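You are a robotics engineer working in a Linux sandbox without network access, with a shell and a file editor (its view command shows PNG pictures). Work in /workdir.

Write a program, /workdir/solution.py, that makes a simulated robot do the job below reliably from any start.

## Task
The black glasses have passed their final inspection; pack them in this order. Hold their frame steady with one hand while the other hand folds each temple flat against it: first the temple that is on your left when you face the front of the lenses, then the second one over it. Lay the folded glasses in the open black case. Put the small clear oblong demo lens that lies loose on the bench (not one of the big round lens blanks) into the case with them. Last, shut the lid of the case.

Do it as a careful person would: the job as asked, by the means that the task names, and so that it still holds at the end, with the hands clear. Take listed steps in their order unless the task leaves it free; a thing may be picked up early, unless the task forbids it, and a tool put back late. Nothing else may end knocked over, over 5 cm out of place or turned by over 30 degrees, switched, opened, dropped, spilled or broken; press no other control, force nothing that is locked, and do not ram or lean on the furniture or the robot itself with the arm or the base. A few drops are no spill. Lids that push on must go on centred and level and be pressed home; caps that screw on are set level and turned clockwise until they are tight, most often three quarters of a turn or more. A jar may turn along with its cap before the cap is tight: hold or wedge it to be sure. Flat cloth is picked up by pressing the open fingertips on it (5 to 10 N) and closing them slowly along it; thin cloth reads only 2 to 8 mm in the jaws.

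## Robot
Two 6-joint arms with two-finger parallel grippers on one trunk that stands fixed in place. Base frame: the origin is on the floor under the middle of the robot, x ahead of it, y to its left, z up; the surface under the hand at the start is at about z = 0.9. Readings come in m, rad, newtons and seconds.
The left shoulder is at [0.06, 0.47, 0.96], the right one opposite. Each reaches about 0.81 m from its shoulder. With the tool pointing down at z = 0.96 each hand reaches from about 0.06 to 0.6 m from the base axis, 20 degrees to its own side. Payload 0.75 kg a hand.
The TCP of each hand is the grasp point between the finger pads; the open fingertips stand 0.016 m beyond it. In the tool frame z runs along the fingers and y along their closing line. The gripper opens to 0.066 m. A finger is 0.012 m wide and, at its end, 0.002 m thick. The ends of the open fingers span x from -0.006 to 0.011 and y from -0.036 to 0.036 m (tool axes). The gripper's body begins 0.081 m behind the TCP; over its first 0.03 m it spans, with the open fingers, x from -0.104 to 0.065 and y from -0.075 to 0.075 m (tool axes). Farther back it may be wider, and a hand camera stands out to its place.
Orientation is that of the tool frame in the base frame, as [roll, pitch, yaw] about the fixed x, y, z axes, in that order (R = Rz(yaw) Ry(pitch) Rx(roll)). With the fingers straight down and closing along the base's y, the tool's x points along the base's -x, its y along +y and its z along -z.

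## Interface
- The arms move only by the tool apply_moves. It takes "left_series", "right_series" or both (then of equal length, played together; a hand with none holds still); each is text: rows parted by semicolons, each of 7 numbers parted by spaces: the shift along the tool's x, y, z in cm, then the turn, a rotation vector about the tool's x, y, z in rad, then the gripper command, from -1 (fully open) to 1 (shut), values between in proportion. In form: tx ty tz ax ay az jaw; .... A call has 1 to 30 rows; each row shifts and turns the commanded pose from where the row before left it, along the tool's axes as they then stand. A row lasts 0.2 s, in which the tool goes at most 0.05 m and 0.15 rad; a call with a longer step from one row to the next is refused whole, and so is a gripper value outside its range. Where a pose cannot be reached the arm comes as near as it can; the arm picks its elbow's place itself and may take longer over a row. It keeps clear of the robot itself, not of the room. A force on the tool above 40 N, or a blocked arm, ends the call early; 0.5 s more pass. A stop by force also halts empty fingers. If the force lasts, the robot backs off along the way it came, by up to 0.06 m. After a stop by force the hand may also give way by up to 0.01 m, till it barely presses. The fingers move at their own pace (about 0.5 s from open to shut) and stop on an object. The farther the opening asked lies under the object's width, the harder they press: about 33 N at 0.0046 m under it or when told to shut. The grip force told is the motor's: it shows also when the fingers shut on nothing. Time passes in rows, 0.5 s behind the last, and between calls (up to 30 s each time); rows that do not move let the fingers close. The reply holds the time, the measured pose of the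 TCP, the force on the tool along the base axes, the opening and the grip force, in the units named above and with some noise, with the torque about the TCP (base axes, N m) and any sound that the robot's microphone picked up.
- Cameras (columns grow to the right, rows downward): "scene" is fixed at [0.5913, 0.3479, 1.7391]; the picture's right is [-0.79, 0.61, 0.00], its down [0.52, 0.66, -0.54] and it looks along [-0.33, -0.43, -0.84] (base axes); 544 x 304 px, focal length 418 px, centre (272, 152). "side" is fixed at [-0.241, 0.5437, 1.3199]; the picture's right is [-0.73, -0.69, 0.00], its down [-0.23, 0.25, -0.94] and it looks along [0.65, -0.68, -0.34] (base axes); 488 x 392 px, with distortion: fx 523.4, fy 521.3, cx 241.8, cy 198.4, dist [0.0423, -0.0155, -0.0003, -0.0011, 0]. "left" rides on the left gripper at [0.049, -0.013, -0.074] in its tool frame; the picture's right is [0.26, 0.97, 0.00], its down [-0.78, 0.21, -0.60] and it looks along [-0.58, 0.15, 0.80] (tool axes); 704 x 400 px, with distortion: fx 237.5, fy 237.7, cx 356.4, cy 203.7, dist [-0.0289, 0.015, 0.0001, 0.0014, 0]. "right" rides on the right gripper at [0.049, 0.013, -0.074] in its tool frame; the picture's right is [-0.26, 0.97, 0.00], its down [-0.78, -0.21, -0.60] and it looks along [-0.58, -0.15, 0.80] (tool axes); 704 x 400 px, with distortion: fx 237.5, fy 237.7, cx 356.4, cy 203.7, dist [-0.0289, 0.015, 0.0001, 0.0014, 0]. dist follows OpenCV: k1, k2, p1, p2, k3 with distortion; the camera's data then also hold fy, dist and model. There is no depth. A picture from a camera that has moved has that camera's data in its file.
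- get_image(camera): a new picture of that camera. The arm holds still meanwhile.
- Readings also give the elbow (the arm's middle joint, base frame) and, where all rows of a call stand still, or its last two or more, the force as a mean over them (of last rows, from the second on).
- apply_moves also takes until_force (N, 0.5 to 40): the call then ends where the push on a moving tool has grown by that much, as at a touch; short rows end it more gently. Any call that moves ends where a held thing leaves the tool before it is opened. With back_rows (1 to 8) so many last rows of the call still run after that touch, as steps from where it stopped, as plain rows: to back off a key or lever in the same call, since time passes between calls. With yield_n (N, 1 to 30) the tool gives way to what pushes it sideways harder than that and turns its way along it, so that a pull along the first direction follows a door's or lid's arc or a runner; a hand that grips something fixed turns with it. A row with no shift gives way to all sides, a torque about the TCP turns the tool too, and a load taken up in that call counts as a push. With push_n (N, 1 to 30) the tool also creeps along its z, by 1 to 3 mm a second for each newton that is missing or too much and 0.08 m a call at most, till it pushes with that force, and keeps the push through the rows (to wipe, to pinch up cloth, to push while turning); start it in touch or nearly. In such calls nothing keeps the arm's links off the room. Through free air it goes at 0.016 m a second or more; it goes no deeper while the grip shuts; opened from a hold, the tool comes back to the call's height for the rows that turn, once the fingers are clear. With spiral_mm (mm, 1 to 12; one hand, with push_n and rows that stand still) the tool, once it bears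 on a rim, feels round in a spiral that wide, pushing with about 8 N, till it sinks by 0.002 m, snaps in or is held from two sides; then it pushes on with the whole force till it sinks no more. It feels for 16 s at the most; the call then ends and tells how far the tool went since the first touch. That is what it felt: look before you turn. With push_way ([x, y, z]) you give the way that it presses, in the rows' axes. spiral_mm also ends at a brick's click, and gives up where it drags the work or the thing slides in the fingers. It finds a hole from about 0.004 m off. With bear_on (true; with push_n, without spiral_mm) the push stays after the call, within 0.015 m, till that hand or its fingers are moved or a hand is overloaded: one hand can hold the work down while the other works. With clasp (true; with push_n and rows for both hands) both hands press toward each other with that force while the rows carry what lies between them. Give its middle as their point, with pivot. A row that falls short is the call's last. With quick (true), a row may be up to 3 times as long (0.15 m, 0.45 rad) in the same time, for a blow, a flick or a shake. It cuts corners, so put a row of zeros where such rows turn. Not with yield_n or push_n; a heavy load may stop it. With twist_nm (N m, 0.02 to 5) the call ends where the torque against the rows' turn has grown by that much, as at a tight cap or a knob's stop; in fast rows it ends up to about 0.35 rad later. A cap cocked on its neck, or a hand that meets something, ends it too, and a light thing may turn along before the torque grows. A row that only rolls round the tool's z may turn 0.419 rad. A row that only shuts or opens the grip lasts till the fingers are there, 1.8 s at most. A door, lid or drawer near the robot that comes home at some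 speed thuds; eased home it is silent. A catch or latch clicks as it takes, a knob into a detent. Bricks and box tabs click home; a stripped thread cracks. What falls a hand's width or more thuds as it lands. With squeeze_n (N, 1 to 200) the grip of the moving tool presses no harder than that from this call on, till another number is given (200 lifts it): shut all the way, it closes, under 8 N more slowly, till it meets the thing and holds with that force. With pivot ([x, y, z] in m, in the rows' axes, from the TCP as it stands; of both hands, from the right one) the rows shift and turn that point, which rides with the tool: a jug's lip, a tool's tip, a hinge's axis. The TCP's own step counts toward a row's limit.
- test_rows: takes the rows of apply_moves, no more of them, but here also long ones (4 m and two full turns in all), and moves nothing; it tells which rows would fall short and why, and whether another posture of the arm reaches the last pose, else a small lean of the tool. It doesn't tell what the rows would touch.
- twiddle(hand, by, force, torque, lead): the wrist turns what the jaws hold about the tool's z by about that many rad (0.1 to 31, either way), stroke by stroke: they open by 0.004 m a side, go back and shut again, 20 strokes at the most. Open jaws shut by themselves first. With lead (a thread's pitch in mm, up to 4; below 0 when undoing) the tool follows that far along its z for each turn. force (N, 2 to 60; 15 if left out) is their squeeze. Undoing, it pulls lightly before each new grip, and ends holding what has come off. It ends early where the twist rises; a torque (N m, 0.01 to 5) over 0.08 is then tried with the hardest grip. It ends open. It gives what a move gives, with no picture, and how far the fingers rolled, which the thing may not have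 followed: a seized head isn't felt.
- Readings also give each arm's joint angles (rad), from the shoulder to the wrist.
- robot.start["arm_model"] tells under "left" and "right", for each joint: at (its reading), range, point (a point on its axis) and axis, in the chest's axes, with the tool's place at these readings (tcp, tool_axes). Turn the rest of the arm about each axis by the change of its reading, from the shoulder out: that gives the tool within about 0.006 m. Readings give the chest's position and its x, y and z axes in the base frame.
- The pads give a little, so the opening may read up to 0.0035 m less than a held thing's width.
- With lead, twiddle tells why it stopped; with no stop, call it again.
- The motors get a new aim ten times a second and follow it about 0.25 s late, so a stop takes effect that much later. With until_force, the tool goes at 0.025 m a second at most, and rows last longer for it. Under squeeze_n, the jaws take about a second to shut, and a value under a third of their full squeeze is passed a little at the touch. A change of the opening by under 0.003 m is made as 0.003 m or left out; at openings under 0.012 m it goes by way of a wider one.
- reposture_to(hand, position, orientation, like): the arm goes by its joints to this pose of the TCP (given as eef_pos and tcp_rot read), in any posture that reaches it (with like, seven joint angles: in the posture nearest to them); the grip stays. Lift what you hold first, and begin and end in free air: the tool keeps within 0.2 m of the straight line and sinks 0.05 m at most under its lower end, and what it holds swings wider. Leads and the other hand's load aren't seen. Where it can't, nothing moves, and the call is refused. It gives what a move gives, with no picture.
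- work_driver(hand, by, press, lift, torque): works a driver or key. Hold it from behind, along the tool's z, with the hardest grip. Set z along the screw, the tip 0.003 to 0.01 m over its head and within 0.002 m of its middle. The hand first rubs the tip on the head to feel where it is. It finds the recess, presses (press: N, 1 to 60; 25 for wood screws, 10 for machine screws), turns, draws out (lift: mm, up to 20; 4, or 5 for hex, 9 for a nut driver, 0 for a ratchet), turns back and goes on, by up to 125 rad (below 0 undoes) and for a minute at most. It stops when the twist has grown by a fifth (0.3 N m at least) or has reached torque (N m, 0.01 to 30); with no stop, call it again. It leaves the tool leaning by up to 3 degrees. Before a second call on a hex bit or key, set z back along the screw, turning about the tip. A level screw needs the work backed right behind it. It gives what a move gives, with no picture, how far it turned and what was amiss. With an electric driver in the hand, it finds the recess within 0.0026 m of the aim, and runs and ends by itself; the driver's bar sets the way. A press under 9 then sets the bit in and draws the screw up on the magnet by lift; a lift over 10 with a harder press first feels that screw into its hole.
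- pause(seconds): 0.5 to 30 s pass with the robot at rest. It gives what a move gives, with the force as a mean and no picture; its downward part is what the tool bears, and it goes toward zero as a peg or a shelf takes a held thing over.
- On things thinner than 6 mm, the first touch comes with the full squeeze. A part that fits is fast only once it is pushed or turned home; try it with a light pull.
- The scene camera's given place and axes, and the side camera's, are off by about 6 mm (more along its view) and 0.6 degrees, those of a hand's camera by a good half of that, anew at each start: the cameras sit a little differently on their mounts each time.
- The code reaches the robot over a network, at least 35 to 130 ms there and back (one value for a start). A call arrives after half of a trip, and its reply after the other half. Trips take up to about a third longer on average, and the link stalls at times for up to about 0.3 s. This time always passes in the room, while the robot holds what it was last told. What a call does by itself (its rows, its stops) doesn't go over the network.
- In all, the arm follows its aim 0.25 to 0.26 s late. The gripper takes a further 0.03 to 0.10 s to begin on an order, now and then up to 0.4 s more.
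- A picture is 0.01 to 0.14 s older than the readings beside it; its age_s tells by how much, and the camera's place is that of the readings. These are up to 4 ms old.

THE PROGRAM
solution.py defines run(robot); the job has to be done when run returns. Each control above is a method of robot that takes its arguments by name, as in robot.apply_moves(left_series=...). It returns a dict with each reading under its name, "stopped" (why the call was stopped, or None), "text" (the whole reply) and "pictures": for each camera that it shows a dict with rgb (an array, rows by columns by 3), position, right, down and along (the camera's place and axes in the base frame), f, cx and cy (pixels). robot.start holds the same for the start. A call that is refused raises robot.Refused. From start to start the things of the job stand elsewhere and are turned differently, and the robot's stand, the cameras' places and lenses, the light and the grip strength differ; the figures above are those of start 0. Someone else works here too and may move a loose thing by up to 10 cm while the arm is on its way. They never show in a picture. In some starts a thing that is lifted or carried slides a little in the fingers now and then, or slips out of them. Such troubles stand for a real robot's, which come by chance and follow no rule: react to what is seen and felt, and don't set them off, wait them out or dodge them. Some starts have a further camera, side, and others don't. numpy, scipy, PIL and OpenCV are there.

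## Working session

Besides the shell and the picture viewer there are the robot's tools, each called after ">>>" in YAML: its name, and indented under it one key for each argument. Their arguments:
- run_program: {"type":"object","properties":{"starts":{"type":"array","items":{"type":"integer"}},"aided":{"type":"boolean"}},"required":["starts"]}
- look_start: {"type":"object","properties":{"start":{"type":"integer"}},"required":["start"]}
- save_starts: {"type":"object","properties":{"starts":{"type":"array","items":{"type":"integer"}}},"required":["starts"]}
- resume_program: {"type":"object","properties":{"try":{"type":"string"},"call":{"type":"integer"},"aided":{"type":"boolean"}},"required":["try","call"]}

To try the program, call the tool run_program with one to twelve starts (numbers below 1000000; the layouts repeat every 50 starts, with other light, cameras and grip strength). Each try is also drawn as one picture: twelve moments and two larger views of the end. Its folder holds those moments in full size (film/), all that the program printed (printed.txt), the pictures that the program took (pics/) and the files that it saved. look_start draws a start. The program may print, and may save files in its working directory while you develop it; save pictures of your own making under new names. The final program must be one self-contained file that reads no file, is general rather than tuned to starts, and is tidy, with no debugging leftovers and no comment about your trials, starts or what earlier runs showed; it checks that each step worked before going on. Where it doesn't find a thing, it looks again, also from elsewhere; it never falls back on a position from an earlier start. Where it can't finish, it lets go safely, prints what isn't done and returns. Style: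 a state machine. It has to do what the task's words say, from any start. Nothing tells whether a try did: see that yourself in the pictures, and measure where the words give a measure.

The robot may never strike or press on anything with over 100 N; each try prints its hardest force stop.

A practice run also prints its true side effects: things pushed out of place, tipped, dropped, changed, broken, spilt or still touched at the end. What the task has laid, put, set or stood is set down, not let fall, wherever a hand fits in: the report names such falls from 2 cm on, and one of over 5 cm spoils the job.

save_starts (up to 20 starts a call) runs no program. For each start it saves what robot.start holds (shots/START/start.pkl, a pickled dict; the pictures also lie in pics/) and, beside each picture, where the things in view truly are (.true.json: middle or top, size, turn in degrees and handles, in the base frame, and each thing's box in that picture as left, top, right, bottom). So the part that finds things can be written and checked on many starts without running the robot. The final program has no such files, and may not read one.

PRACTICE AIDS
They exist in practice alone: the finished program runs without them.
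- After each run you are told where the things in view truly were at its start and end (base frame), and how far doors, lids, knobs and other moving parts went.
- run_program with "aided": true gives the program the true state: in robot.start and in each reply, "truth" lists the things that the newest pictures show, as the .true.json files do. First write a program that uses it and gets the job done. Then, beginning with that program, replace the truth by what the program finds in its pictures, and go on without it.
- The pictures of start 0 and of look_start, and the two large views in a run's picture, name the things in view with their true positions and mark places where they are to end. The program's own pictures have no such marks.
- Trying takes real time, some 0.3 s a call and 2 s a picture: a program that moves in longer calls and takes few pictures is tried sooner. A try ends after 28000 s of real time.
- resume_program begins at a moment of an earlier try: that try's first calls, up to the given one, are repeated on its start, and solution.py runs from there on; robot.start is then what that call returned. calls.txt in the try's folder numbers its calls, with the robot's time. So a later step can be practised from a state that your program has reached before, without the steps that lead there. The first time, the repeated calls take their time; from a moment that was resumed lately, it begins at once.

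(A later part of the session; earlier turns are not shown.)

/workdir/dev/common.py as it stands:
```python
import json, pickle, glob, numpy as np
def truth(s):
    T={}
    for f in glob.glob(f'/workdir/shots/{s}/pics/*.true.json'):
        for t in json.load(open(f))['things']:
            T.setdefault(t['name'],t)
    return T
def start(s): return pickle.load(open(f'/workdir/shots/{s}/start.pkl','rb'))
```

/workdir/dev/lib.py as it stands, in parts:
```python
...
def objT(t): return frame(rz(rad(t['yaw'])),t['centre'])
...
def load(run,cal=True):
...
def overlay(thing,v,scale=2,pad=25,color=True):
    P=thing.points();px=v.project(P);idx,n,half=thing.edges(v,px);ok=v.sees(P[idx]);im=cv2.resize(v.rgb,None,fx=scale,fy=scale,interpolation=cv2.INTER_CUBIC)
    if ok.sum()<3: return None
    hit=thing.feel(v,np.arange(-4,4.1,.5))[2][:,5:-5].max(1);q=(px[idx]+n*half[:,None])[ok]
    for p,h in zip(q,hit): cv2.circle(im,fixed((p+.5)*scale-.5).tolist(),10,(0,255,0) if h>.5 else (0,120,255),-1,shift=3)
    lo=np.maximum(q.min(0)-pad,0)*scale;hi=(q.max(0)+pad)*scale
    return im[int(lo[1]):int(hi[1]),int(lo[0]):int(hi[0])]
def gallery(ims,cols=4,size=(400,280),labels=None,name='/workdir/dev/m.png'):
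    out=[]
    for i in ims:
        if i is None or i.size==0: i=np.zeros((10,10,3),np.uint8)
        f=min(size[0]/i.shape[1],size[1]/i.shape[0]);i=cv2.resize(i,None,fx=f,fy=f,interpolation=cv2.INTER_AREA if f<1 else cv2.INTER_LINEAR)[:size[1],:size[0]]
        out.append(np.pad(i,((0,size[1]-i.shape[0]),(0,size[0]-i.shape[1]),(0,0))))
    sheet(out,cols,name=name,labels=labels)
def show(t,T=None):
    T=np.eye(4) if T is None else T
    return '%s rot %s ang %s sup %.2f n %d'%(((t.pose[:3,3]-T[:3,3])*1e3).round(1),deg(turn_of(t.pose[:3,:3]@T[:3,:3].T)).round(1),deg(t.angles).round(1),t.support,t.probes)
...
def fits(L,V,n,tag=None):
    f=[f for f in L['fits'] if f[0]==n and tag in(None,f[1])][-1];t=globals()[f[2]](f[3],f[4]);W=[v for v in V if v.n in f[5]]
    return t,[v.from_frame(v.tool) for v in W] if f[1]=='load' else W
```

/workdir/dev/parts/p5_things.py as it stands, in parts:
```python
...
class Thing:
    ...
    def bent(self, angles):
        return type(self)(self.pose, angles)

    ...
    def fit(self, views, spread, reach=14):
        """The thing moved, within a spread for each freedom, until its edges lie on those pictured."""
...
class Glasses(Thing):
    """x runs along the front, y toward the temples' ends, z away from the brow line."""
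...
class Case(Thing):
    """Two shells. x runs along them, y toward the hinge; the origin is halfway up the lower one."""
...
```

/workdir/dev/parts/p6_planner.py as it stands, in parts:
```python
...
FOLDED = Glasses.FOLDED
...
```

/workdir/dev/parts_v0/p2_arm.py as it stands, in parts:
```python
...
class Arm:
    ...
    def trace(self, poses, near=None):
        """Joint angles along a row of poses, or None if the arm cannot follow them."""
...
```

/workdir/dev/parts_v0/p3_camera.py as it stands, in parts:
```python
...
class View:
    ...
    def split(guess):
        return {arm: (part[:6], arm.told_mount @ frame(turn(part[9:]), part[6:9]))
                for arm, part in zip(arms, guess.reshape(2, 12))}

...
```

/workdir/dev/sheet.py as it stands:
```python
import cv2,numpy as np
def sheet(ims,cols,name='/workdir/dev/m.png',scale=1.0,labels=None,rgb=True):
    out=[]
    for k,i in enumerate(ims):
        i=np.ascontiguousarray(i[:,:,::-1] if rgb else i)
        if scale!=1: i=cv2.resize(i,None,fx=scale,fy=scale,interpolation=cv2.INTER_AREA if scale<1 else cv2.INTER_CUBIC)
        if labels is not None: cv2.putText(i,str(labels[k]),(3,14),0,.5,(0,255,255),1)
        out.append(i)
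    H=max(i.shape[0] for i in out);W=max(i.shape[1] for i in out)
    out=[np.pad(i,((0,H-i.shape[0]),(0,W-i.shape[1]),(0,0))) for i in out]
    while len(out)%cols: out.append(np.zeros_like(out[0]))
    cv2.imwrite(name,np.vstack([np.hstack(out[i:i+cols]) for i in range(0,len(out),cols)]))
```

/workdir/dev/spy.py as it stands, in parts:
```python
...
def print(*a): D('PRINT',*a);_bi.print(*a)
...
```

>>> run_program:
  starts: [0,1]
  aided: true

```text
start 0: the program ran to its end; ended at 344 s after 264 calls; force stops 0; side effects: none; picture: runs/016_start0/film.png
truly, at the start (base frame, m): glasses middle [0.298, -0.034, 0.918], turned -123.0 degrees; left temple middle [0.396, -0.014, 0.907], turned to 0.0 degrees (shut 0.0, open 89.0); right temple middle [0.32, -0.131, 0.907], turned to 0.0 degrees (shut 0.0, open 89.0); black glasses case top [0.423, 0.155, 0.903], turned 46.0 degrees; demo lens middle [0.364, -0.273, 0.902], turned -154.0 degrees; glasses case middle [0.422, 0.156, 0.915], turned 46.0 degrees; black case lid middle [0.368, 0.209, 0.946], turned to 138.0 degrees (shut 0.0, open 138.0); spray button middle [0.57, 0.064, 0.982], slid to -0.0 (shut 0.0, open 0.005); lens spray middle [0.57, 0.064, 0.938], turned -90.0 degrees; lens envelope middle [0.547, -0.12, 0.9], turned -92.0 degrees; lens envelope middle [0.548, -0.028, 0.9], turned -92.0 degrees; lid middle [0.656, 0.0, 1.037], turned -82.0 degrees; precision screwdriver middle [0.609, 0.022, 0.904], turned -29.0 degrees; rinse bottle middle [0.656, 0.0, 0.97], turned -82.0 degrees
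truly, at the end (base frame, m): glasses middle [0.429, 0.149, 0.921], turned 43.0 degrees; left temple middle [0.42, 0.156, 0.91], turned to 89.0 degrees (shut 0.0, open 89.0); right temple middle [0.42, 0.162, 0.91], turned to 85.1 degrees (shut 0.0, open 89.0); black glasses case top [0.42, 0.158, 0.903], turned 45.0 degrees; demo lens middle [0.408, 0.172, 0.91], turned -133.0 degrees; glasses case middle [0.419, 0.159, 0.915], turned 45.0 degrees; black case lid middle [0.419, 0.159, 0.944], turned to 0.2 degrees (shut 0.0, open 138.0); lens cloth middle [0.362, -0.625, 0.901], its own corners [[0.35, -0.551, 0.903], [0.298, -0.665, 0.902], [0.373, -0.697, 0.903], [0.422, -0.584, 0.9]], 97% lying open; order card middle [0.541, -0.517, 1.148], turned -89.0 degrees; paper towel middle [0.467, 0.59, 0.902], its own corners [[0.383, 0.703, 0.904], [0.374, 0.485, 0.901], [0.551, 0.477, 0.9], [0.56, 0.696, 0.9]], 100% lying open; used lens block middle [0.434, -0.655, 0.904], turned -90.0 degrees; lens envelope middle [0.547, -0.12, 0.9], turned -92.0 degrees
truly, parts that move: left temple turns from 0 (shut) to 89 (open) degrees: 0 at the start, 0 to 89 on the way, 89 at the end; right temple turns from 0 (shut) to 89 (open) degrees: 0 at the start, 0 to 85.2 on the way, 85.1 at the end; black case lid turns from 0 (shut) to 138 (open) degrees: 138 at the start, 0.2 to 138 on the way, 0.2 at the end; spray button slides from 0 (shut) to 5 (open) mm: -0 at the start, -0 to -0 on the way, -0 at the end; pliers handle turns from 0 (shut) to 30 (open) degrees: 0 at the start, 0 to 0 on the way, 0 at the end
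Not done: shutting the lid.

start 1: the program ran to its end; ended at 696 s after 535 calls; force stops 1, the hardest at 42 N; side effects: none; picture: runs/016_start1/film.png
truly, at the start (base frame, m): glasses middle [0.39, -0.067, 0.918], turned -120.0 degrees; left temple middle [0.487, -0.042, 0.907], turned to 0.0 degrees (shut 0.0, open 89.0); right temple middle [0.417, -0.163, 0.907], turned to 0.0 degrees (shut 0.0, open 89.0); black glasses case top [0.469, 0.257, 0.903], turned 142.0 degrees; demo lens middle [0.471, -0.276, 0.902], turned -161.0 degrees; glasses case middle [0.468, 0.256, 0.915], turned 142.0 degrees; black case lid middle [0.422, 0.196, 0.946], turned to 138.0 degrees (shut 0.0, open 138.0); spray button middle [0.67, 0.114, 0.982], slid to -0.0 (shut 0.0, open 0.005)
truly, at the end (base frame, m): glasses middle [0.402, 0.012, 0.918], turned -77.0 degrees; left temple middle [0.412, 0.016, 0.907], turned to 89.0 degrees (shut 0.0, open 89.0); right temple middle [0.417, 0.013, 0.907], turned to 85.2 degrees (shut 0.0, open 89.0); black glasses case top [0.48, 0.261, 0.903], turned 146.0 degrees; demo lens middle [0.471, -0.276, 0.902], turned -161.0 degrees; glasses case middle [0.479, 0.259, 0.915], turned 146.0 degrees; black case lid middle [0.437, 0.197, 0.946], turned to 138.0 degrees (shut 0.0, open 138.0); lens cloth middle [0.462, -0.575, 0.901], its own corners [[0.45, -0.501, 0.903], [0.398, -0.615, 0.902], [0.473, -0.647, 0.903], [0.523, -0.534, 0.9]], 97% lying open; order card middle [0.641, -0.467, 1.148], turned -89.0 degrees; used lens block middle [0.534, -0.605, 0.904], turned -90.0 degrees
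truly, parts that move: left temple turns from 0 (shut) to 89 (open) degrees: 0 at the start, 0 to 89 on the way, 89 at the end; right temple turns from 0 (shut) to 89 (open) degrees: 0 at the start, 0 to 85.2 on the way, 85.2 at the end; black case lid turns from 0 (shut) to 138 (open) degrees: 138 at the start, 137.8 to 138 on the way, 138 at the end; spray button slides from 0 (shut) to 5 (open) mm: -0 at the start, -0 to -0 on the way, -0 at the end; pliers handle turns from 0 (shut) to 30 (open) degrees: 0 at the start, 0 to 0 on the way, 0 at the end; edger window slides from 0 (shut) to 200 (open) mm: -0 at the start, -0 to -0 on the way, -0 at the end
FOLD_SECOND: the temple does not lie flat
STOW_GLASSES: the glasses does not lie in the case
STOW_GLASSES: the glasses does not lie in the case
RELAY: a move was cut short: stopped in row 2 (left hand): the force on the tool passed its limit at 42 N (the readings are from after the stop); the commanded pose is now the measured one
RELAY: the glasses has been moved
RECOVER: the glasses is nowhere to be seen
RECOVER: the glasses is nowhere to be seen
RECOVER: the glasses is nowhere to be seen
TAKE_GLASSES: a move was cut short: stopped in row 4 (left hand): the held thing left the tool; the commanded pose is now the measured one
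RECOVER: the glasses slipped out of the fingers
Not done: folding and packing the glasses, packing the demo lens, shutting the lid.
```

```bash
cd /workdir; cat > dev/tr.sh <<'E'
#!/bin/bash
# tr.sh run from to [width]
awk -v a=${2:-0} -v b=${3:-9999} '$1>=a && $1<=b' /workdir/runs/$1/trace.txt | sed -E 's/ +/ /g; s/\[ /[/g; s/ \]/]/g; s/\.0 / /g; s/\. / /g; s/ang \[\] //' | cut -c1-${4:-170}
E
chmod +x dev/tr.sh; dev/tr.sh 016_start0 35 215 | grep -v ' load ' | head -70
```

```text
 35 49 FOLD_FIRST cpu 12 | sses [300 -35 951] y-123 t1 l 0.2 r 0 lens [364 -273 902] y-154 t0 case [422 156 915] y46 t0 b 138.0
 38 54 temple Glasses [37.8 -4.2 18.3] rot [180 0 -5.] ang [0 -1.] sup 0.00/0 | sses [342 17 951] y155 t38 l 0.2 r 0 lens [364 -273 902] y-154 t0 case [422 156 915] y46 t
 44 65 temple Glasses [37.8 -4.2 18.3] rot [180 0 -5.] ang [79 -1.] sup 0.00/0 | sses [342 17 953] y155 t38 l 80.2 r 0 lens [364 -273 902] y-154 t0 case [422 156 915] y46
 46 66 temple Glasses [37.8 -4.2 18.3] rot [180 0 -5.] ang [88 -1.] sup 0.00/0 | sses [343 18 953] y155 t38 l 89 r 0 lens [364 -273 902] y-154 t0 case [422 156 915] y46 t
 48 67 temple Glasses [37.8 -4.2 18.3] rot [180 0 -5.] ang [88 -1.] sup 0.00/0 | sses [346 21 952] y154 t38 l 89 r 0 lens [364 -273 902] y-154 t0 case [422 156 915] y46 t
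 50 69 temple Glasses [37.8 -4.2 18.3] rot [180 0 -5.] ang [88.5 -1.] sup 0.00/0 | sses [344 19 953] y154 t38 l 89 r 0 lens [364 -273 902] y-154 t0 case [422 156 915] y46
 50 69 FOLD_SECOND cpu 12 | sses [344 19 953] y154 t38 l 89 r 0 lens [364 -273 902] y-154 t0 case [422 156 915] y46 t0 b 138.0
 52 69 temple Glasses [37.8 -4.2 18.3] rot [180 0 -5.] ang [88.5 0.] sup 0.00/0 | sses [344 19 953] y154 t38 l 89 r 0 lens [364 -273 902] y-154 t0 case [422 156 915] y46 
 61 93 temple Glasses [37.8 -4.2 18.3] rot [180 0 -5.] ang [88.5 75.] sup 0.00/0 | sses [343 18 957] y155 t39 l 89 r 75.7 lens [364 -273 902] y-154 t0 case [422 156 915] 
 63 95 temple Glasses [37.8 -4.2 18.3] rot [180 0 -5.] ang [88.5 84.5] sup 0.00/0 | sses [343 18 958] y155 t39 l 89 r 85.2 lens [364 -273 902] y-154 t0 case [422 156 915]
 65 96 temple Glasses [37.8 -4.2 18.3] rot [180 0 -5.] ang [88.5 84.5] sup 0.00/0 | sses [343 19 958] y155 t39 l 89 r 85.2 lens [364 -273 902] y-154 t0 case [422 156 915]
 65 96 STOW_GLASSES cpu 13 | sses [343 19 958] y155 t39 l 89 r 85.2 lens [364 -273 902] y-154 t0 case [422 156 915] y46 t0 b 138.0
 71 111 track Case [419.7 161.5 917.1] rot [-0.1 -0.4 45.8] ang [138.4] sup 0.69/293 newest 0.68/161
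 73 115 track Case [421 161.3 918.2] rot [0.1 -0.5 44.7] ang [138.4] sup 0.62/93 newest 0.62/93
 77 119 track Case [421 161.7 917.3] rot [0.4 0.5 45.] ang [138.2] sup 0.64/157 newest 0.65/64
 85 128 track Case [420.6 161.7 917.] rot [0.4 0.3 45.6] ang [139.7] sup 0.57/275 newest 0.57/119
 85 128 packed Glasses [3.1 -8.1 8.3] rot [0.6 -1.7 0.3] ang [86.1 85.] sup 0.00/0 0.59
 85 128 TAKE_LENS cpu 13 | sses [431 150 921] y45 t0 l 89 r 85.1 lens [364 -273 902] y-154 t0 case [422 156 915] y46 t0 b 138.0
 85 128 RELAY cpu 13 | sses [431 150 921] y45 t0 l 89 r 85.1 lens [364 -273 902] y-154 t0 case [422 156 915] y46 t0 b 138.0
 88 139 track Lens [368.5 -272.8 901.7] rot [-0.3 -0.4 26.7] sup 0.91/80 newest 0.91/80
 90 140 track Lens [368.5 -272.8 901.6] rot [-0.2 -0.4 26.7] sup 0.92/160 newest 0.88/80
 94 146 grasp right 0.0512
 105 158 track Lens [331.5 -0.4 902.9] rot [0.2 -0.1 18.7] sup 0.86/80 newest 0.86/80
 105 158 TAKE_LENS cpu 14 | sses [431 150 921] y45 t0 l 89 r 85.1 lens [329 -1 902] y-162 t0 case [422 156 915] y46 t0 b 138.0
 108 166 track Lens [329.1 4.7 903.7] rot [0.2 -0.2 18.] sup 0.88/80 newest 0.88/80
 110 167 track Lens [329 4.9 903.7] rot [0.2 -0.4 18.2] sup 0.86/160 newest 0.81/80
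 115 174 grasp left 0.0510
 117 175 STOW_LENS cpu 14 | sses [431 150 921] y45 t0 l 89 r 85.1 lens [331 0 936] y-162 t0 case [422 156 915] y46 t0 b 138.0
 121 179 track Case [420.1 161.6 917.5] rot [0.1 0.1 45.7] ang [139.] sup 0.72/320 newest 0.69/175
 123 181 track Case [420.1 161.6 917.5] rot [0.1 0.1 45.7] ang [139.] sup 0.72/320 newest 0.00/0
 125 183 track Case [419.5 161.8 918.2] rot [0.2 -0.3 45.8] ang [139.1] sup 0.68/111 newest 0.68/111
 134 193 track Case [419.4 161.5 917.1] rot [0 -0.2 45.7] ang [138.6] sup 0.70/289 newest 0.70/153
 134 193 packed Glasses [2.6 -9.8 5.9] rot [-0.5 -0.3 -0.6] ang [87.7 86.4] sup 0.00/0 0.57
 134 193 packed Lens [2.7 15.8 -1.2] rot [5.3 7.1 -3.3] sup 0.00/0 0.39
 134 193 RAISE_LID cpu 14 | sses [431 150 921] y45 t0 l 89 r 85.1 lens [412 169 911] y-132 t19 case [422 156 915] y46 t0 b 138.0
 136 195 track Case [419.2 162.2 917.5] rot [-0.1 -0.3 45.7] ang [138.1] sup 0.74/85 newest 0.74/85
 138 196 track Case [419.2 162.1 917.7] rot [-0.3 -0.3 45.6] ang [138.1] sup 0.74/161 newest 0.69/76
 143 204 grasp left 0.0036
 152 216 lid Case [415.5 165.7 917.6] rot [-0 -0.3 45.1] ang [109.3] sup 0.65/370
 152 216 SHUT_LID cpu 15 | sses [428 150 921] y42 t0 l 89 r 85.1 lens [407 173 910] y-133 t17 case [418 160 915] y45 t0 b 107.9
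 154 220 track Case [415.9 164.9 917.2] rot [0.1 -0.1 44.8] ang [109.4] sup 0.64/74 newest 0.64/74
 157 223 track Case [415.9 164.8 917.5] rot [0.1 0.1 44.9] ang [109.4] sup 0.67/125 newest 0.65/53
 166 235 lid Case [417.8 160.8 905.8] rot [0.2 0.2 45.7] ang [24.3] sup 0.93/107
 166 235 SHUT_LID cpu 15 | sses [429 149 921] y43 t0 l 89 r 85.1 lens [408 172 910] y-133 t17 case [419 159 915] y45 t0 b 0.2
 168 237 track Case [419.5 164.2 904.2] rot [0.3 0.2 45.2] ang [23.5] sup 0.63/39 newest 0.63/39
 170 238 track Case [419.5 164.1 905.3] rot [0.4 0 45.3] ang [23.] sup 0.66/71 newest 0.60/31
 180 250 lid Case [418.6 160.6 903.8] rot [0.6 0.2 45.5] ang [27.6] sup 0.89/111
 180 250 SHUT_LID cpu 16 | sses [429 149 921] y43 t0 l 89 r 85.1 lens [408 172 910] y-133 t17 case [419 159 915] y45 t0 b 0.2
 182 252 track Case [420.2 164.1 902.1] rot [0.7 0.1 45.2] ang [26.7] sup 0.56/45 newest 0.56/45
 184 254 track Case [420.8 164.5 904.] rot [0.8 0.1 45.2] ang [26.3] sup 0.59/81 newest 0.55/34
 194 265 lid Case [418 161.3 903.7] rot [1.2 0 45.7] ang [26.1] sup 0.92/107
 194 265 SHUT_LID cpu 16 | sses [429 149 921] y43 t0 l 89 r 85.1 lens [408 172 910] y-133 t17 case [419 159 915] y45 t0 b 0.2
 196 267 track Case [419.4 164.2 902.6] rot [1.3 -0.1 45.2] ang [25.3] sup 0.59/43 newest 0.59/43
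 198 269 track Case [419.9 164.6 904.3] rot [1.4 -0.2 45.3] ang [25.1] sup 0.61/75 newest 0.58/32
 208 280 lid Case [418.2 161.2 903.3] rot [1.6 0.1 45.5] ang [27.3] sup 0.94/106
 208 280 SHUT_LID cpu 17 | sses [429 149 921] y43 t0 l 89 r 85.1 lens [408 172 910] y-133 t17 case [419 159 915] y45 t0 b 0.2
 210 282 track Case [419.5 164.4 902.] rot [1.7 0 45.2] ang [26.5] sup 0.54/46 newest 0.54/46
 212 284 track Case [420.3 165 903.9] rot [1.8 -0.1 45.1] ang [26.3] sup 0.61/81 newest 0.60/33
```

```bash
cd /workdir; dev/tr.sh 016_start1 20 190 | head -90
```

```text
 24 21 found Case [469.3 254 916.8] rot [-0.4 0.1 142.5] ang [137.7] sup 0.69/605
 24 21 found Glasses [392 -67.6 919.5] rot [0.4 0.2 -119.8] ang [0.3 0.5] sup 0.83/1698
 24 21 found Lens [623.2 -98.7 903.6] rot [-0.3 -2.3 168.3] sup 0.33/804
 24 21 edge 0.34
 24 21 RECOVER cpu 11 | sses [390 -67 918] y-120 t0 l 0 r 0 lens [471 -276 902] y-161 t0 case [468 256 915] y142 t0 b 138.0
 44 77 found Lens [472.9 -274.1 904.3] rot [-0 0.1 -159.8] sup 0.57/96
 44 77 TAKE_GLASSES cpu 12 | sses [390 -67 918] y-120 t0 l 0 r 0 lens [471 -276 902] y-161 t0 case [468 256 915] y142 t0 b 138.0
 44 77 RELAY cpu 13 | sses [390 -67 918] y-120 t0 l 0 r 0 lens [471 -276 902] y-161 t0 case [468 256 915] y142 t0 b 138.0
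 46 84 track Glasses [394.3 -64.8 915.1] rot [0.9 0.3 -119.7] ang [0.6 -0.9] sup 0.63/198 newest 0.63/198
 50 88 track Glasses [394.2 -64.8 914.] rot [1.5 1.1 -119.5] ang [1.2 -1.2] sup 0.55/394 newest 0.44/196
 57 95 grasp right 0.0073
 59 97 load Glasses [-31.8 -4.2 18.3] rot [180 0 5.] ang [1.2 -1.2] sup 0.00/0 w 0.0073
 61 99 load Glasses [-31.8 -4.2 18.3] rot [180 0 5.] ang [1.2 -1.2] sup 0.00/0 w 0.0071
 64 101 load Glasses [-31.8 -4.2 18.3] rot [180 0 5.] ang [1.2 -1.2] sup 0.00/0 w 0.0071
 70 108 track Glasses [403.3 -0.6 915.3] rot [0.8 0.5 -98.7] ang [1 -1.1] sup 0.49/196 newest 0.49/196
 70 108 TAKE_GLASSES cpu 13 | sses [399 -4 918] y-99 t0 l 0.3 r 0.1 lens [471 -276 902] y-161 t0 case [468 256 915] y142 t0 b 138.0
 73 116 track Glasses [401.6 -4.3 915.6] rot [-0.4 1 -98.7] ang [0.1 -1.1] sup 0.75/134 newest 0.75/134
 80 123 track Glasses [401.4 -4.4 916.2] rot [0.2 0.9 -99.2] ang [-0.2 -1.1] sup 0.61/254 newest 0.45/120
 83 127 grasp left 0.0071
 85 128 load Glasses [37.8 -4.2 18.3] rot [180 0 -5.] ang [-0.2 -1.1] sup 0.00/0 w 0.0071
 85 128 FOLD_FIRST cpu 13 | sses [400 -3 948] y-99 t0 l 0.2 r 0.2 lens [471 -276 902] y-161 t0 case [468 256 915] y142 t0 b 138.0
 87 133 load Glasses [37.8 -4.2 18.3] rot [180 0 -5.] ang [-0.2 -1.1] sup 0.00/0 w 0.0071
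 88 133 temple Glasses [37.8 -4.2 18.3] rot [180 0 -5.] ang [0 -1.1] sup 0.00/0 | sses [427 64 953] y155 t38 l 0.2 r 0.3 lens [471 -276 902] y-161 t0 case [468 256 915] y
 94 144 temple Glasses [37.8 -4.2 18.3] rot [180 0 -5.] ang [77.5 -1.1] sup 0.00/0 | sses [428 64 956] y155 t38 l 79.1 r 0.3 lens [471 -276 902] y-161 t0 case [468 256 91
 96 146 temple Glasses [37.8 -4.2 18.3] rot [180 0 -5.] ang [88 -1.1] sup 0.00/0 | sses [429 65 956] y155 t38 l 89 r 0.3 lens [471 -276 902] y-161 t0 case [468 256 915] y
 98 147 temple Glasses [37.8 -4.2 18.3] rot [180 0 -5.] ang [88 -1.1] sup 0.00/0 | sses [432 69 955] y155 t38 l 89 r 0.3 lens [471 -276 902] y-161 t0 case [468 256 915] y
 100 149 temple Glasses [37.8 -4.2 18.3] rot [180 0 -5.] ang [88 -1.1] sup 0.00/0 | sses [429 66 956] y155 t39 l 89 r 0.3 lens [471 -276 902] y-161 t0 case [468 256 915] 
 100 149 FOLD_SECOND cpu 14 | sses [429 66 956] y155 t39 l 89 r 0.3 lens [471 -276 902] y-161 t0 case [468 256 915] y142 t0 b 138.0
 101 149 load Glasses [37.8 -4.2 18.3] rot [180 0 -5.] ang [88 -1.1] sup 0.00/0 w 0.0071
 102 149 temple Glasses [37.8 -4.2 18.3] rot [180 0 -5.] ang [88 0.] sup 0.00/0 | sses [429 66 956] y155 t39 l 89 r 0.3 lens [471 -276 902] y-161 t0 case [468 256 915] y1
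 110 174 temple Glasses [37.8 -4.2 18.3] rot [180 0 -5.] ang [88 0.] sup 0.00/0 | sses [428 65 960] y155 t39 l 89 r 75.2 lens [471 -276 902] y-161 t0 case [468 256 915] y
 112 175 temple Glasses [37.8 -4.2 18.3] rot [180 0 -5.] ang [88 75.] sup 0.00/0 | sses [428 65 960] y155 t39 l 89 r 75.6 lens [471 -276 902] y-161 t0 case [468 256 915] 
 112 175 PRINT FOLD_SECOND: the temple does not lie flat
 112 175 RECOVER cpu 15 | sses [428 65 960] y155 t39 l 89 r 75.6 lens [471 -276 902] y-161 t0 case [468 256 915] y142 t0 b 138.0
 113 175 load Glasses [37.8 -4.2 18.3] rot [180 0 -5.] ang [88 75.] sup 0.00/0 w 0.0071
 113 175 FOLD_SECOND cpu 15 | sses [428 65 960] y155 t39 l 89 r 75.6 lens [471 -276 902] y-161 t0 case [468 256 915] y142 t0 b 138.0
 114 175 load Glasses [37.8 -4.2 18.3] rot [180 0 -5.] ang [88 75.] sup 0.00/0 w 0.0071
 115 175 temple Glasses [37.8 -4.2 18.3] rot [180 0 -5.] ang [88 75.] sup 0.00/0 | sses [428 65 960] y155 t39 l 89 r 75.6 lens [471 -276 902] y-161 t0 case [468 256 915] 
 120 180 temple Glasses [37.8 -4.2 18.3] rot [180 0 -5.] ang [88 75.5] sup 0.00/0 | sses [428 65 961] y155 t39 l 89 r 75.7 lens [471 -276 902] y-161 t0 case [468 256 915]
 122 181 temple Glasses [37.8 -4.2 18.3] rot [180 0 -5.] ang [88 84.] sup 0.00/0 | sses [428 65 961] y156 t39 l 89 r 84.8 lens [471 -276 902] y-161 t0 case [468 256 915] 
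 124 182 temple Glasses [37.8 -4.2 18.3] rot [180 0 -5.] ang [88 84.5] sup 0.00/0 | sses [430 67 960] y156 t38 l 89 r 85.2 lens [471 -276 902] y-161 t0 case [468 256 915]
 126 184 temple Glasses [37.8 -4.2 18.3] rot [180 0 -5.] ang [88 84.5] sup 0.00/0 | sses [429 66 961] y156 t39 l 89 r 85.2 lens [471 -276 902] y-161 t0 case [468 256 915]
 126 184 STOW_GLASSES cpu 15 | sses [429 66 961] y156 t39 l 89 r 85.2 lens [471 -276 902] y-161 t0 case [468 256 915] y142 t0 b 138.0
 132 199 track Case [470.7 254.1 916.1] rot [-0.4 0.2 142.3] ang [137.8] sup 0.62/213 newest 0.57/129
 132 199 load Glasses [37.8 -4.2 18.3] rot [180 0 -5.] ang [88 84.5] sup 0.00/0 w 0.0071
 134 201 load Glasses [37.8 -4.2 18.3] rot [180 0 -5.] ang [88 84.5] sup 0.00/0 w 0.0071
 134 201 track Case [470.7 254.1 916.1] rot [-0.4 0.2 142.3] ang [137.8] sup 0.62/213 newest 0.00/0
 140 207 load Glasses [37.8 -4.2 18.3] rot [180 0 -5.] ang [88 84.5] sup 0.00/0 w 0.0071
 140 207 track Case [470.7 254.1 916.1] rot [-0.4 0.2 142.3] ang [137.8] sup 0.62/213 newest 0.00/0
 149 218 track Case [471.2 254 916.2] rot [-0.3 -0.1 142.2] ang [138.3] sup 0.63/266 newest 0.66/117
 149 218 lose Glasses [473.7 261.4 919.3] rot [-3.6 -1.3 144.8] ang [88.6 88.6] sup 0.40/432 does not lie in the case
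 149 218 PRINT STOW_GLASSES: the glasses does not lie in the case
 149 218 RECOVER cpu 16 | sses [474 261 921] y143 t0 l 89 r 85.2 lens [471 -276 902] y-161 t0 case [468 256 915] y142 t0 b 138.0
 161 228 found Glasses [476.4 257.7 923.] rot [-0.5 0.1 142.8] ang [87.5 86.7] sup 0.46/576
 161 228 TAKE_GLASSES cpu 16 | sses [474 261 921] y143 t0 l 89 r 85.2 lens [471 -276 902] y-161 t0 case [468 256 915] y142 t0 b 138.0
 161 228 RELAY cpu 17 | sses [474 261 921] y143 t0 l 89 r 85.2 lens [471 -276 902] y-161 t0 case [468 256 915] y142 t0 b 138.0
 163 231 track Glasses [476.4 257.7 923.] rot [-0.5 0.1 142.8] ang [87.5 86.7] sup 0.46/576 newest 0.00/0
 165 232 track Glasses [476.4 257.7 923.] rot [-0.5 0.1 142.8] ang [87.5 86.7] sup 0.46/576 newest 0.26/226
 168 236 grasp left 0.0071
 170 238 load Glasses [-31.8 -4.2 18.3] rot [180 0 5.] ang [87.5 86.7] sup 0.00/0 w 0.0071
 172 241 load Glasses [-31.8 -4.2 18.3] rot [180 0 5.] ang [87.5 86.7] sup 0.00/0 w 0.0071
 174 243 load Glasses [-31.8 -4.2 18.3] rot [180 0 5.] ang [87.5 86.7] sup 0.00/0 w 0.0071
 179 248 track Glasses [400.9 0.3 919.5] rot [0.1 0.5 100.6] ang [87.5 86.7] sup 0.00/0 newest 0.23/202
 179 248 TAKE_GLASSES cpu 18 | sses [398 2 918] y102 t0 l 89 r 85.2 lens [471 -276 902] y-161 t0 case [468 256 915] y142 t0 b 138.0
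 182 256 track Glasses [397.9 -6.2 919.8] rot [2 0.7 100.2] ang [88 87.7] sup 0.53/162 newest 0.53/162
 186 260 track Glasses [397.5 -5.8 919.5] rot [3.5 1.6 100.4] ang [88.4 88.1] sup 0.45/320 newest 0.40/156
 190 265 grasp left 0.0073
```

```bash
cd /workdir/dev; python3 - <<'E'
from lib import *
L,b,V=load('016_start0');ims=[]
for l in L['log']:
    if l[1]=='apply_moves':
        if 52<l[0]<61: print(l[0],{k:v.count(';')+1 for k,v in l[2].items() if 'series' in k},l[3]['time_s'],l[3]['right_joint angles'],l[3]['right_eef_pos'])
        x=[t for t in l[3]['text'].split('\n') if not t.startswith(('time_s','left_','right_','chest','left joints','right joints'))]
        if x: print(l[0],x)
print(l[3].keys())
W=[v for v in V if 160<v.n<=166];c=fits(L,V,157)[0].bent([0]).fit(W,Case.RESTING);print(show(c));ims+=[overlay(c,v,2) for v in W[:2]]
L,b,V=load('016_start1')
W=[v for v in V if v.n in(147,149)];g=Glasses(objT(W[-1].truth['glasses']),FOLDED).fit(W,Glasses.PACKED);print(show(g));ims+=[overlay(g,v,3,10) for v in W]
for n in(179,186):
    t,W=fits(L,V,n);t=t.fit(W[-1:],t.RESTING);print(show(t));ims.append(overlay(t,W[-1],2,10))
gallery(ims,cols=2,size=(775,380))
E
./tr.sh 016_start1 190 300 | grep -v ' load ' | head -30
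```

```text
53 {'right_series': 30} 76.1 [1.117, 0.056, 0.0, 1.487, 0.176, 1.129, 0.452] [0.2361, -0.0367, 1.0895]
54 {'right_series': 30} 82.6 [1.463, -0.002, 0.0, 1.484, -0.485, 1.23, -1.81] [0.1945, -0.0428, 1.1268]
55 {'right_series': 15} 86.2 [1.555, 0.019, 0.0, 1.848, -0.817, 0.972, -2.084] [0.1868, -0.0451, 1.0298]
57 {'right_series': 4} 87.6 [1.45, 0.101, 0.0, 1.84, -0.834, 0.84, -2.103] [0.2246, -0.0288, 1.003]
58 {'right_series': 2} 88.5 [1.449, 0.101, 0.0, 1.854, -0.848, 0.827, -2.096] [0.2251, -0.0306, 0.999]
59 {'right_series': 2} 89.5 [1.449, 0.094, 0.0, 1.852, -0.84, 0.831, -2.094] [0.2245, -0.0313, 1.0016]
60 {'right_series': 17} 93.4 [1.143, 0.194, 0.0, 1.824, -0.813, 0.565, -2.286] [0.3412, -0.0413, 0.9736]
159 ['heard: click']
dict_keys(['stopped', 'text', 'time_s', 'left_eef_pos', 'left_tcp_rot', 'left_force', 'left_mean force', 'left_wrist_torque', 'left_gripper_width', 'left_grasp_force', 'left_joint angles', 'left_elbow', 'right_eef_pos', 'right_tcp_rot', 'right_force', 'right_mean force', 'right_wrist_torque', 'right_gripper_width', 'right_grasp_force', 'right_joint angles', 'right_elbow', "left joints allow a turn about the tool's z of", 'chest position', 'chest axes'])
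[417.1 164.4 917.8] rot [ 0.1  0.1 45.2] ang [0.2] sup 0.90 n 48
[472.4 262.3 919.4] rot [ -1.   -4.8 144.9] ang [88.8 88.6] sup 0.40 n 428
[400.7  -2.8 916.5] rot [ -0.7  -0.9 101.5] ang [87.2 88.3] sup 0.34 n 208
[397.3  -6.5 919. ] rot [ 2.1  5.2 99.8] ang [88.4 88.3] sup 0.43 n 152
 190 265 grasp left 0.0073
 192 266 STOW_GLASSES cpu 18 | sses [396 4 949] y103 t1 l 89 r 85 lens [471 -276 902] y-161 t0 case [468 256 915] y142 t0 b 138.0
 196 270 track Case [469 255 916.1] rot [0 0.1 142.2] ang [138.5] sup 0.43/229 newest 0.43/117
 198 275 track Case [471.6 254.3 915.9] rot [0.3 0.6 141.6] ang [138.6] sup 0.71/87 newest 0.71/87
 200 277 track Case [470.8 254.8 916.2] rot [0.9 0.9 141.6] ang [138.3] sup 0.72/136 newest 0.67/50
 209 288 track Case [474.6 252.9 915.6] rot [0.8 0.4 142.2] ang [140.] sup 0.57/284 newest 0.61/158
 209 288 lose Glasses [464 248 922.8] rot [9.5 7.2 -38.6] ang [89.4 91.7] sup 0.31/436 does not lie in the case
 209 288 PRINT STOW_GLASSES: the glasses does not lie in the case
 209 288 RECOVER cpu 19 | sses [461 246 921] y-39 t0 l 89 r 85.1 lens [471 -276 902] y-161 t0 case [472 254 915] y142 t0 b 138.0
 221 298 found Glasses [460.2 259.2 917.8] rot [0.5 0.4 140.1] ang [88.3 88.8] sup 0.50/230
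 221 298 TAKE_GLASSES cpu 19 | sses [461 246 921] y-39 t0 l 89 r 85.1 lens [471 -276 902] y-161 t0 case [472 254 915] y142 t0 b 138.0
 221 298 RELAY cpu 20 | sses [461 246 921] y-39 t0 l 89 r 85.1 lens [471 -276 902] y-161 t0 case [472 254 915] y142 t0 b 138.0
 223 301 track Glasses [460.2 259.2 917.8] rot [0.5 0.4 140.1] ang [88.3 88.8] sup 0.50/230 newest 0.18/230
 227 305 track Glasses [460.2 259.2 917.8] rot [0.5 0.4 140.1] ang [88.3 88.8] sup 0.50/230 newest 0.00/0
 231 309 STOPPED stopped in row 2 (left hand): the force on the tool passed its limit at 42 N (the readings are from after the stop); the commanded pose is now the measur
 231 309 PRINT RELAY: a move was cut short: stopped in row 2 (left hand): the force on the tool passed its limit at 42 N (the readings are from after the stop); the comma
 231 309 RECOVER cpu 20 | sses [480 256 922] y-28 t2 l 89 r 85.2 lens [471 -276 902] y-161 t0 case [483 258 916] y141 t2 b 138.0
 232 310 TAKE_GLASSES cpu 20 | sses [480 256 921] y-28 t0 l 89 r 85.2 lens [471 -276 902] y-161 t0 case [483 259 915] y141 t0 b 138.0
 232 310 RELAY cpu 21 | sses [480 256 921] y-28 t0 l 89 r 85.2 lens [471 -276 902] y-161 t0 case [483 259 915] y141 t0 b 138.0
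 234 313 lose Glasses [496 256.4 919.1] rot [-1.8 0.5 150.1] ang [87.3 87.9] sup 0.44/230 has been moved
 234 313 PRINT RELAY: the glasses has been moved
 234 313 RECOVER cpu 21 | sses [480 256 921] y-28 t0 l 89 r 85.2 lens [471 -276 902] y-161 t0 case [483 259 915] y141 t0 b 138.0
```

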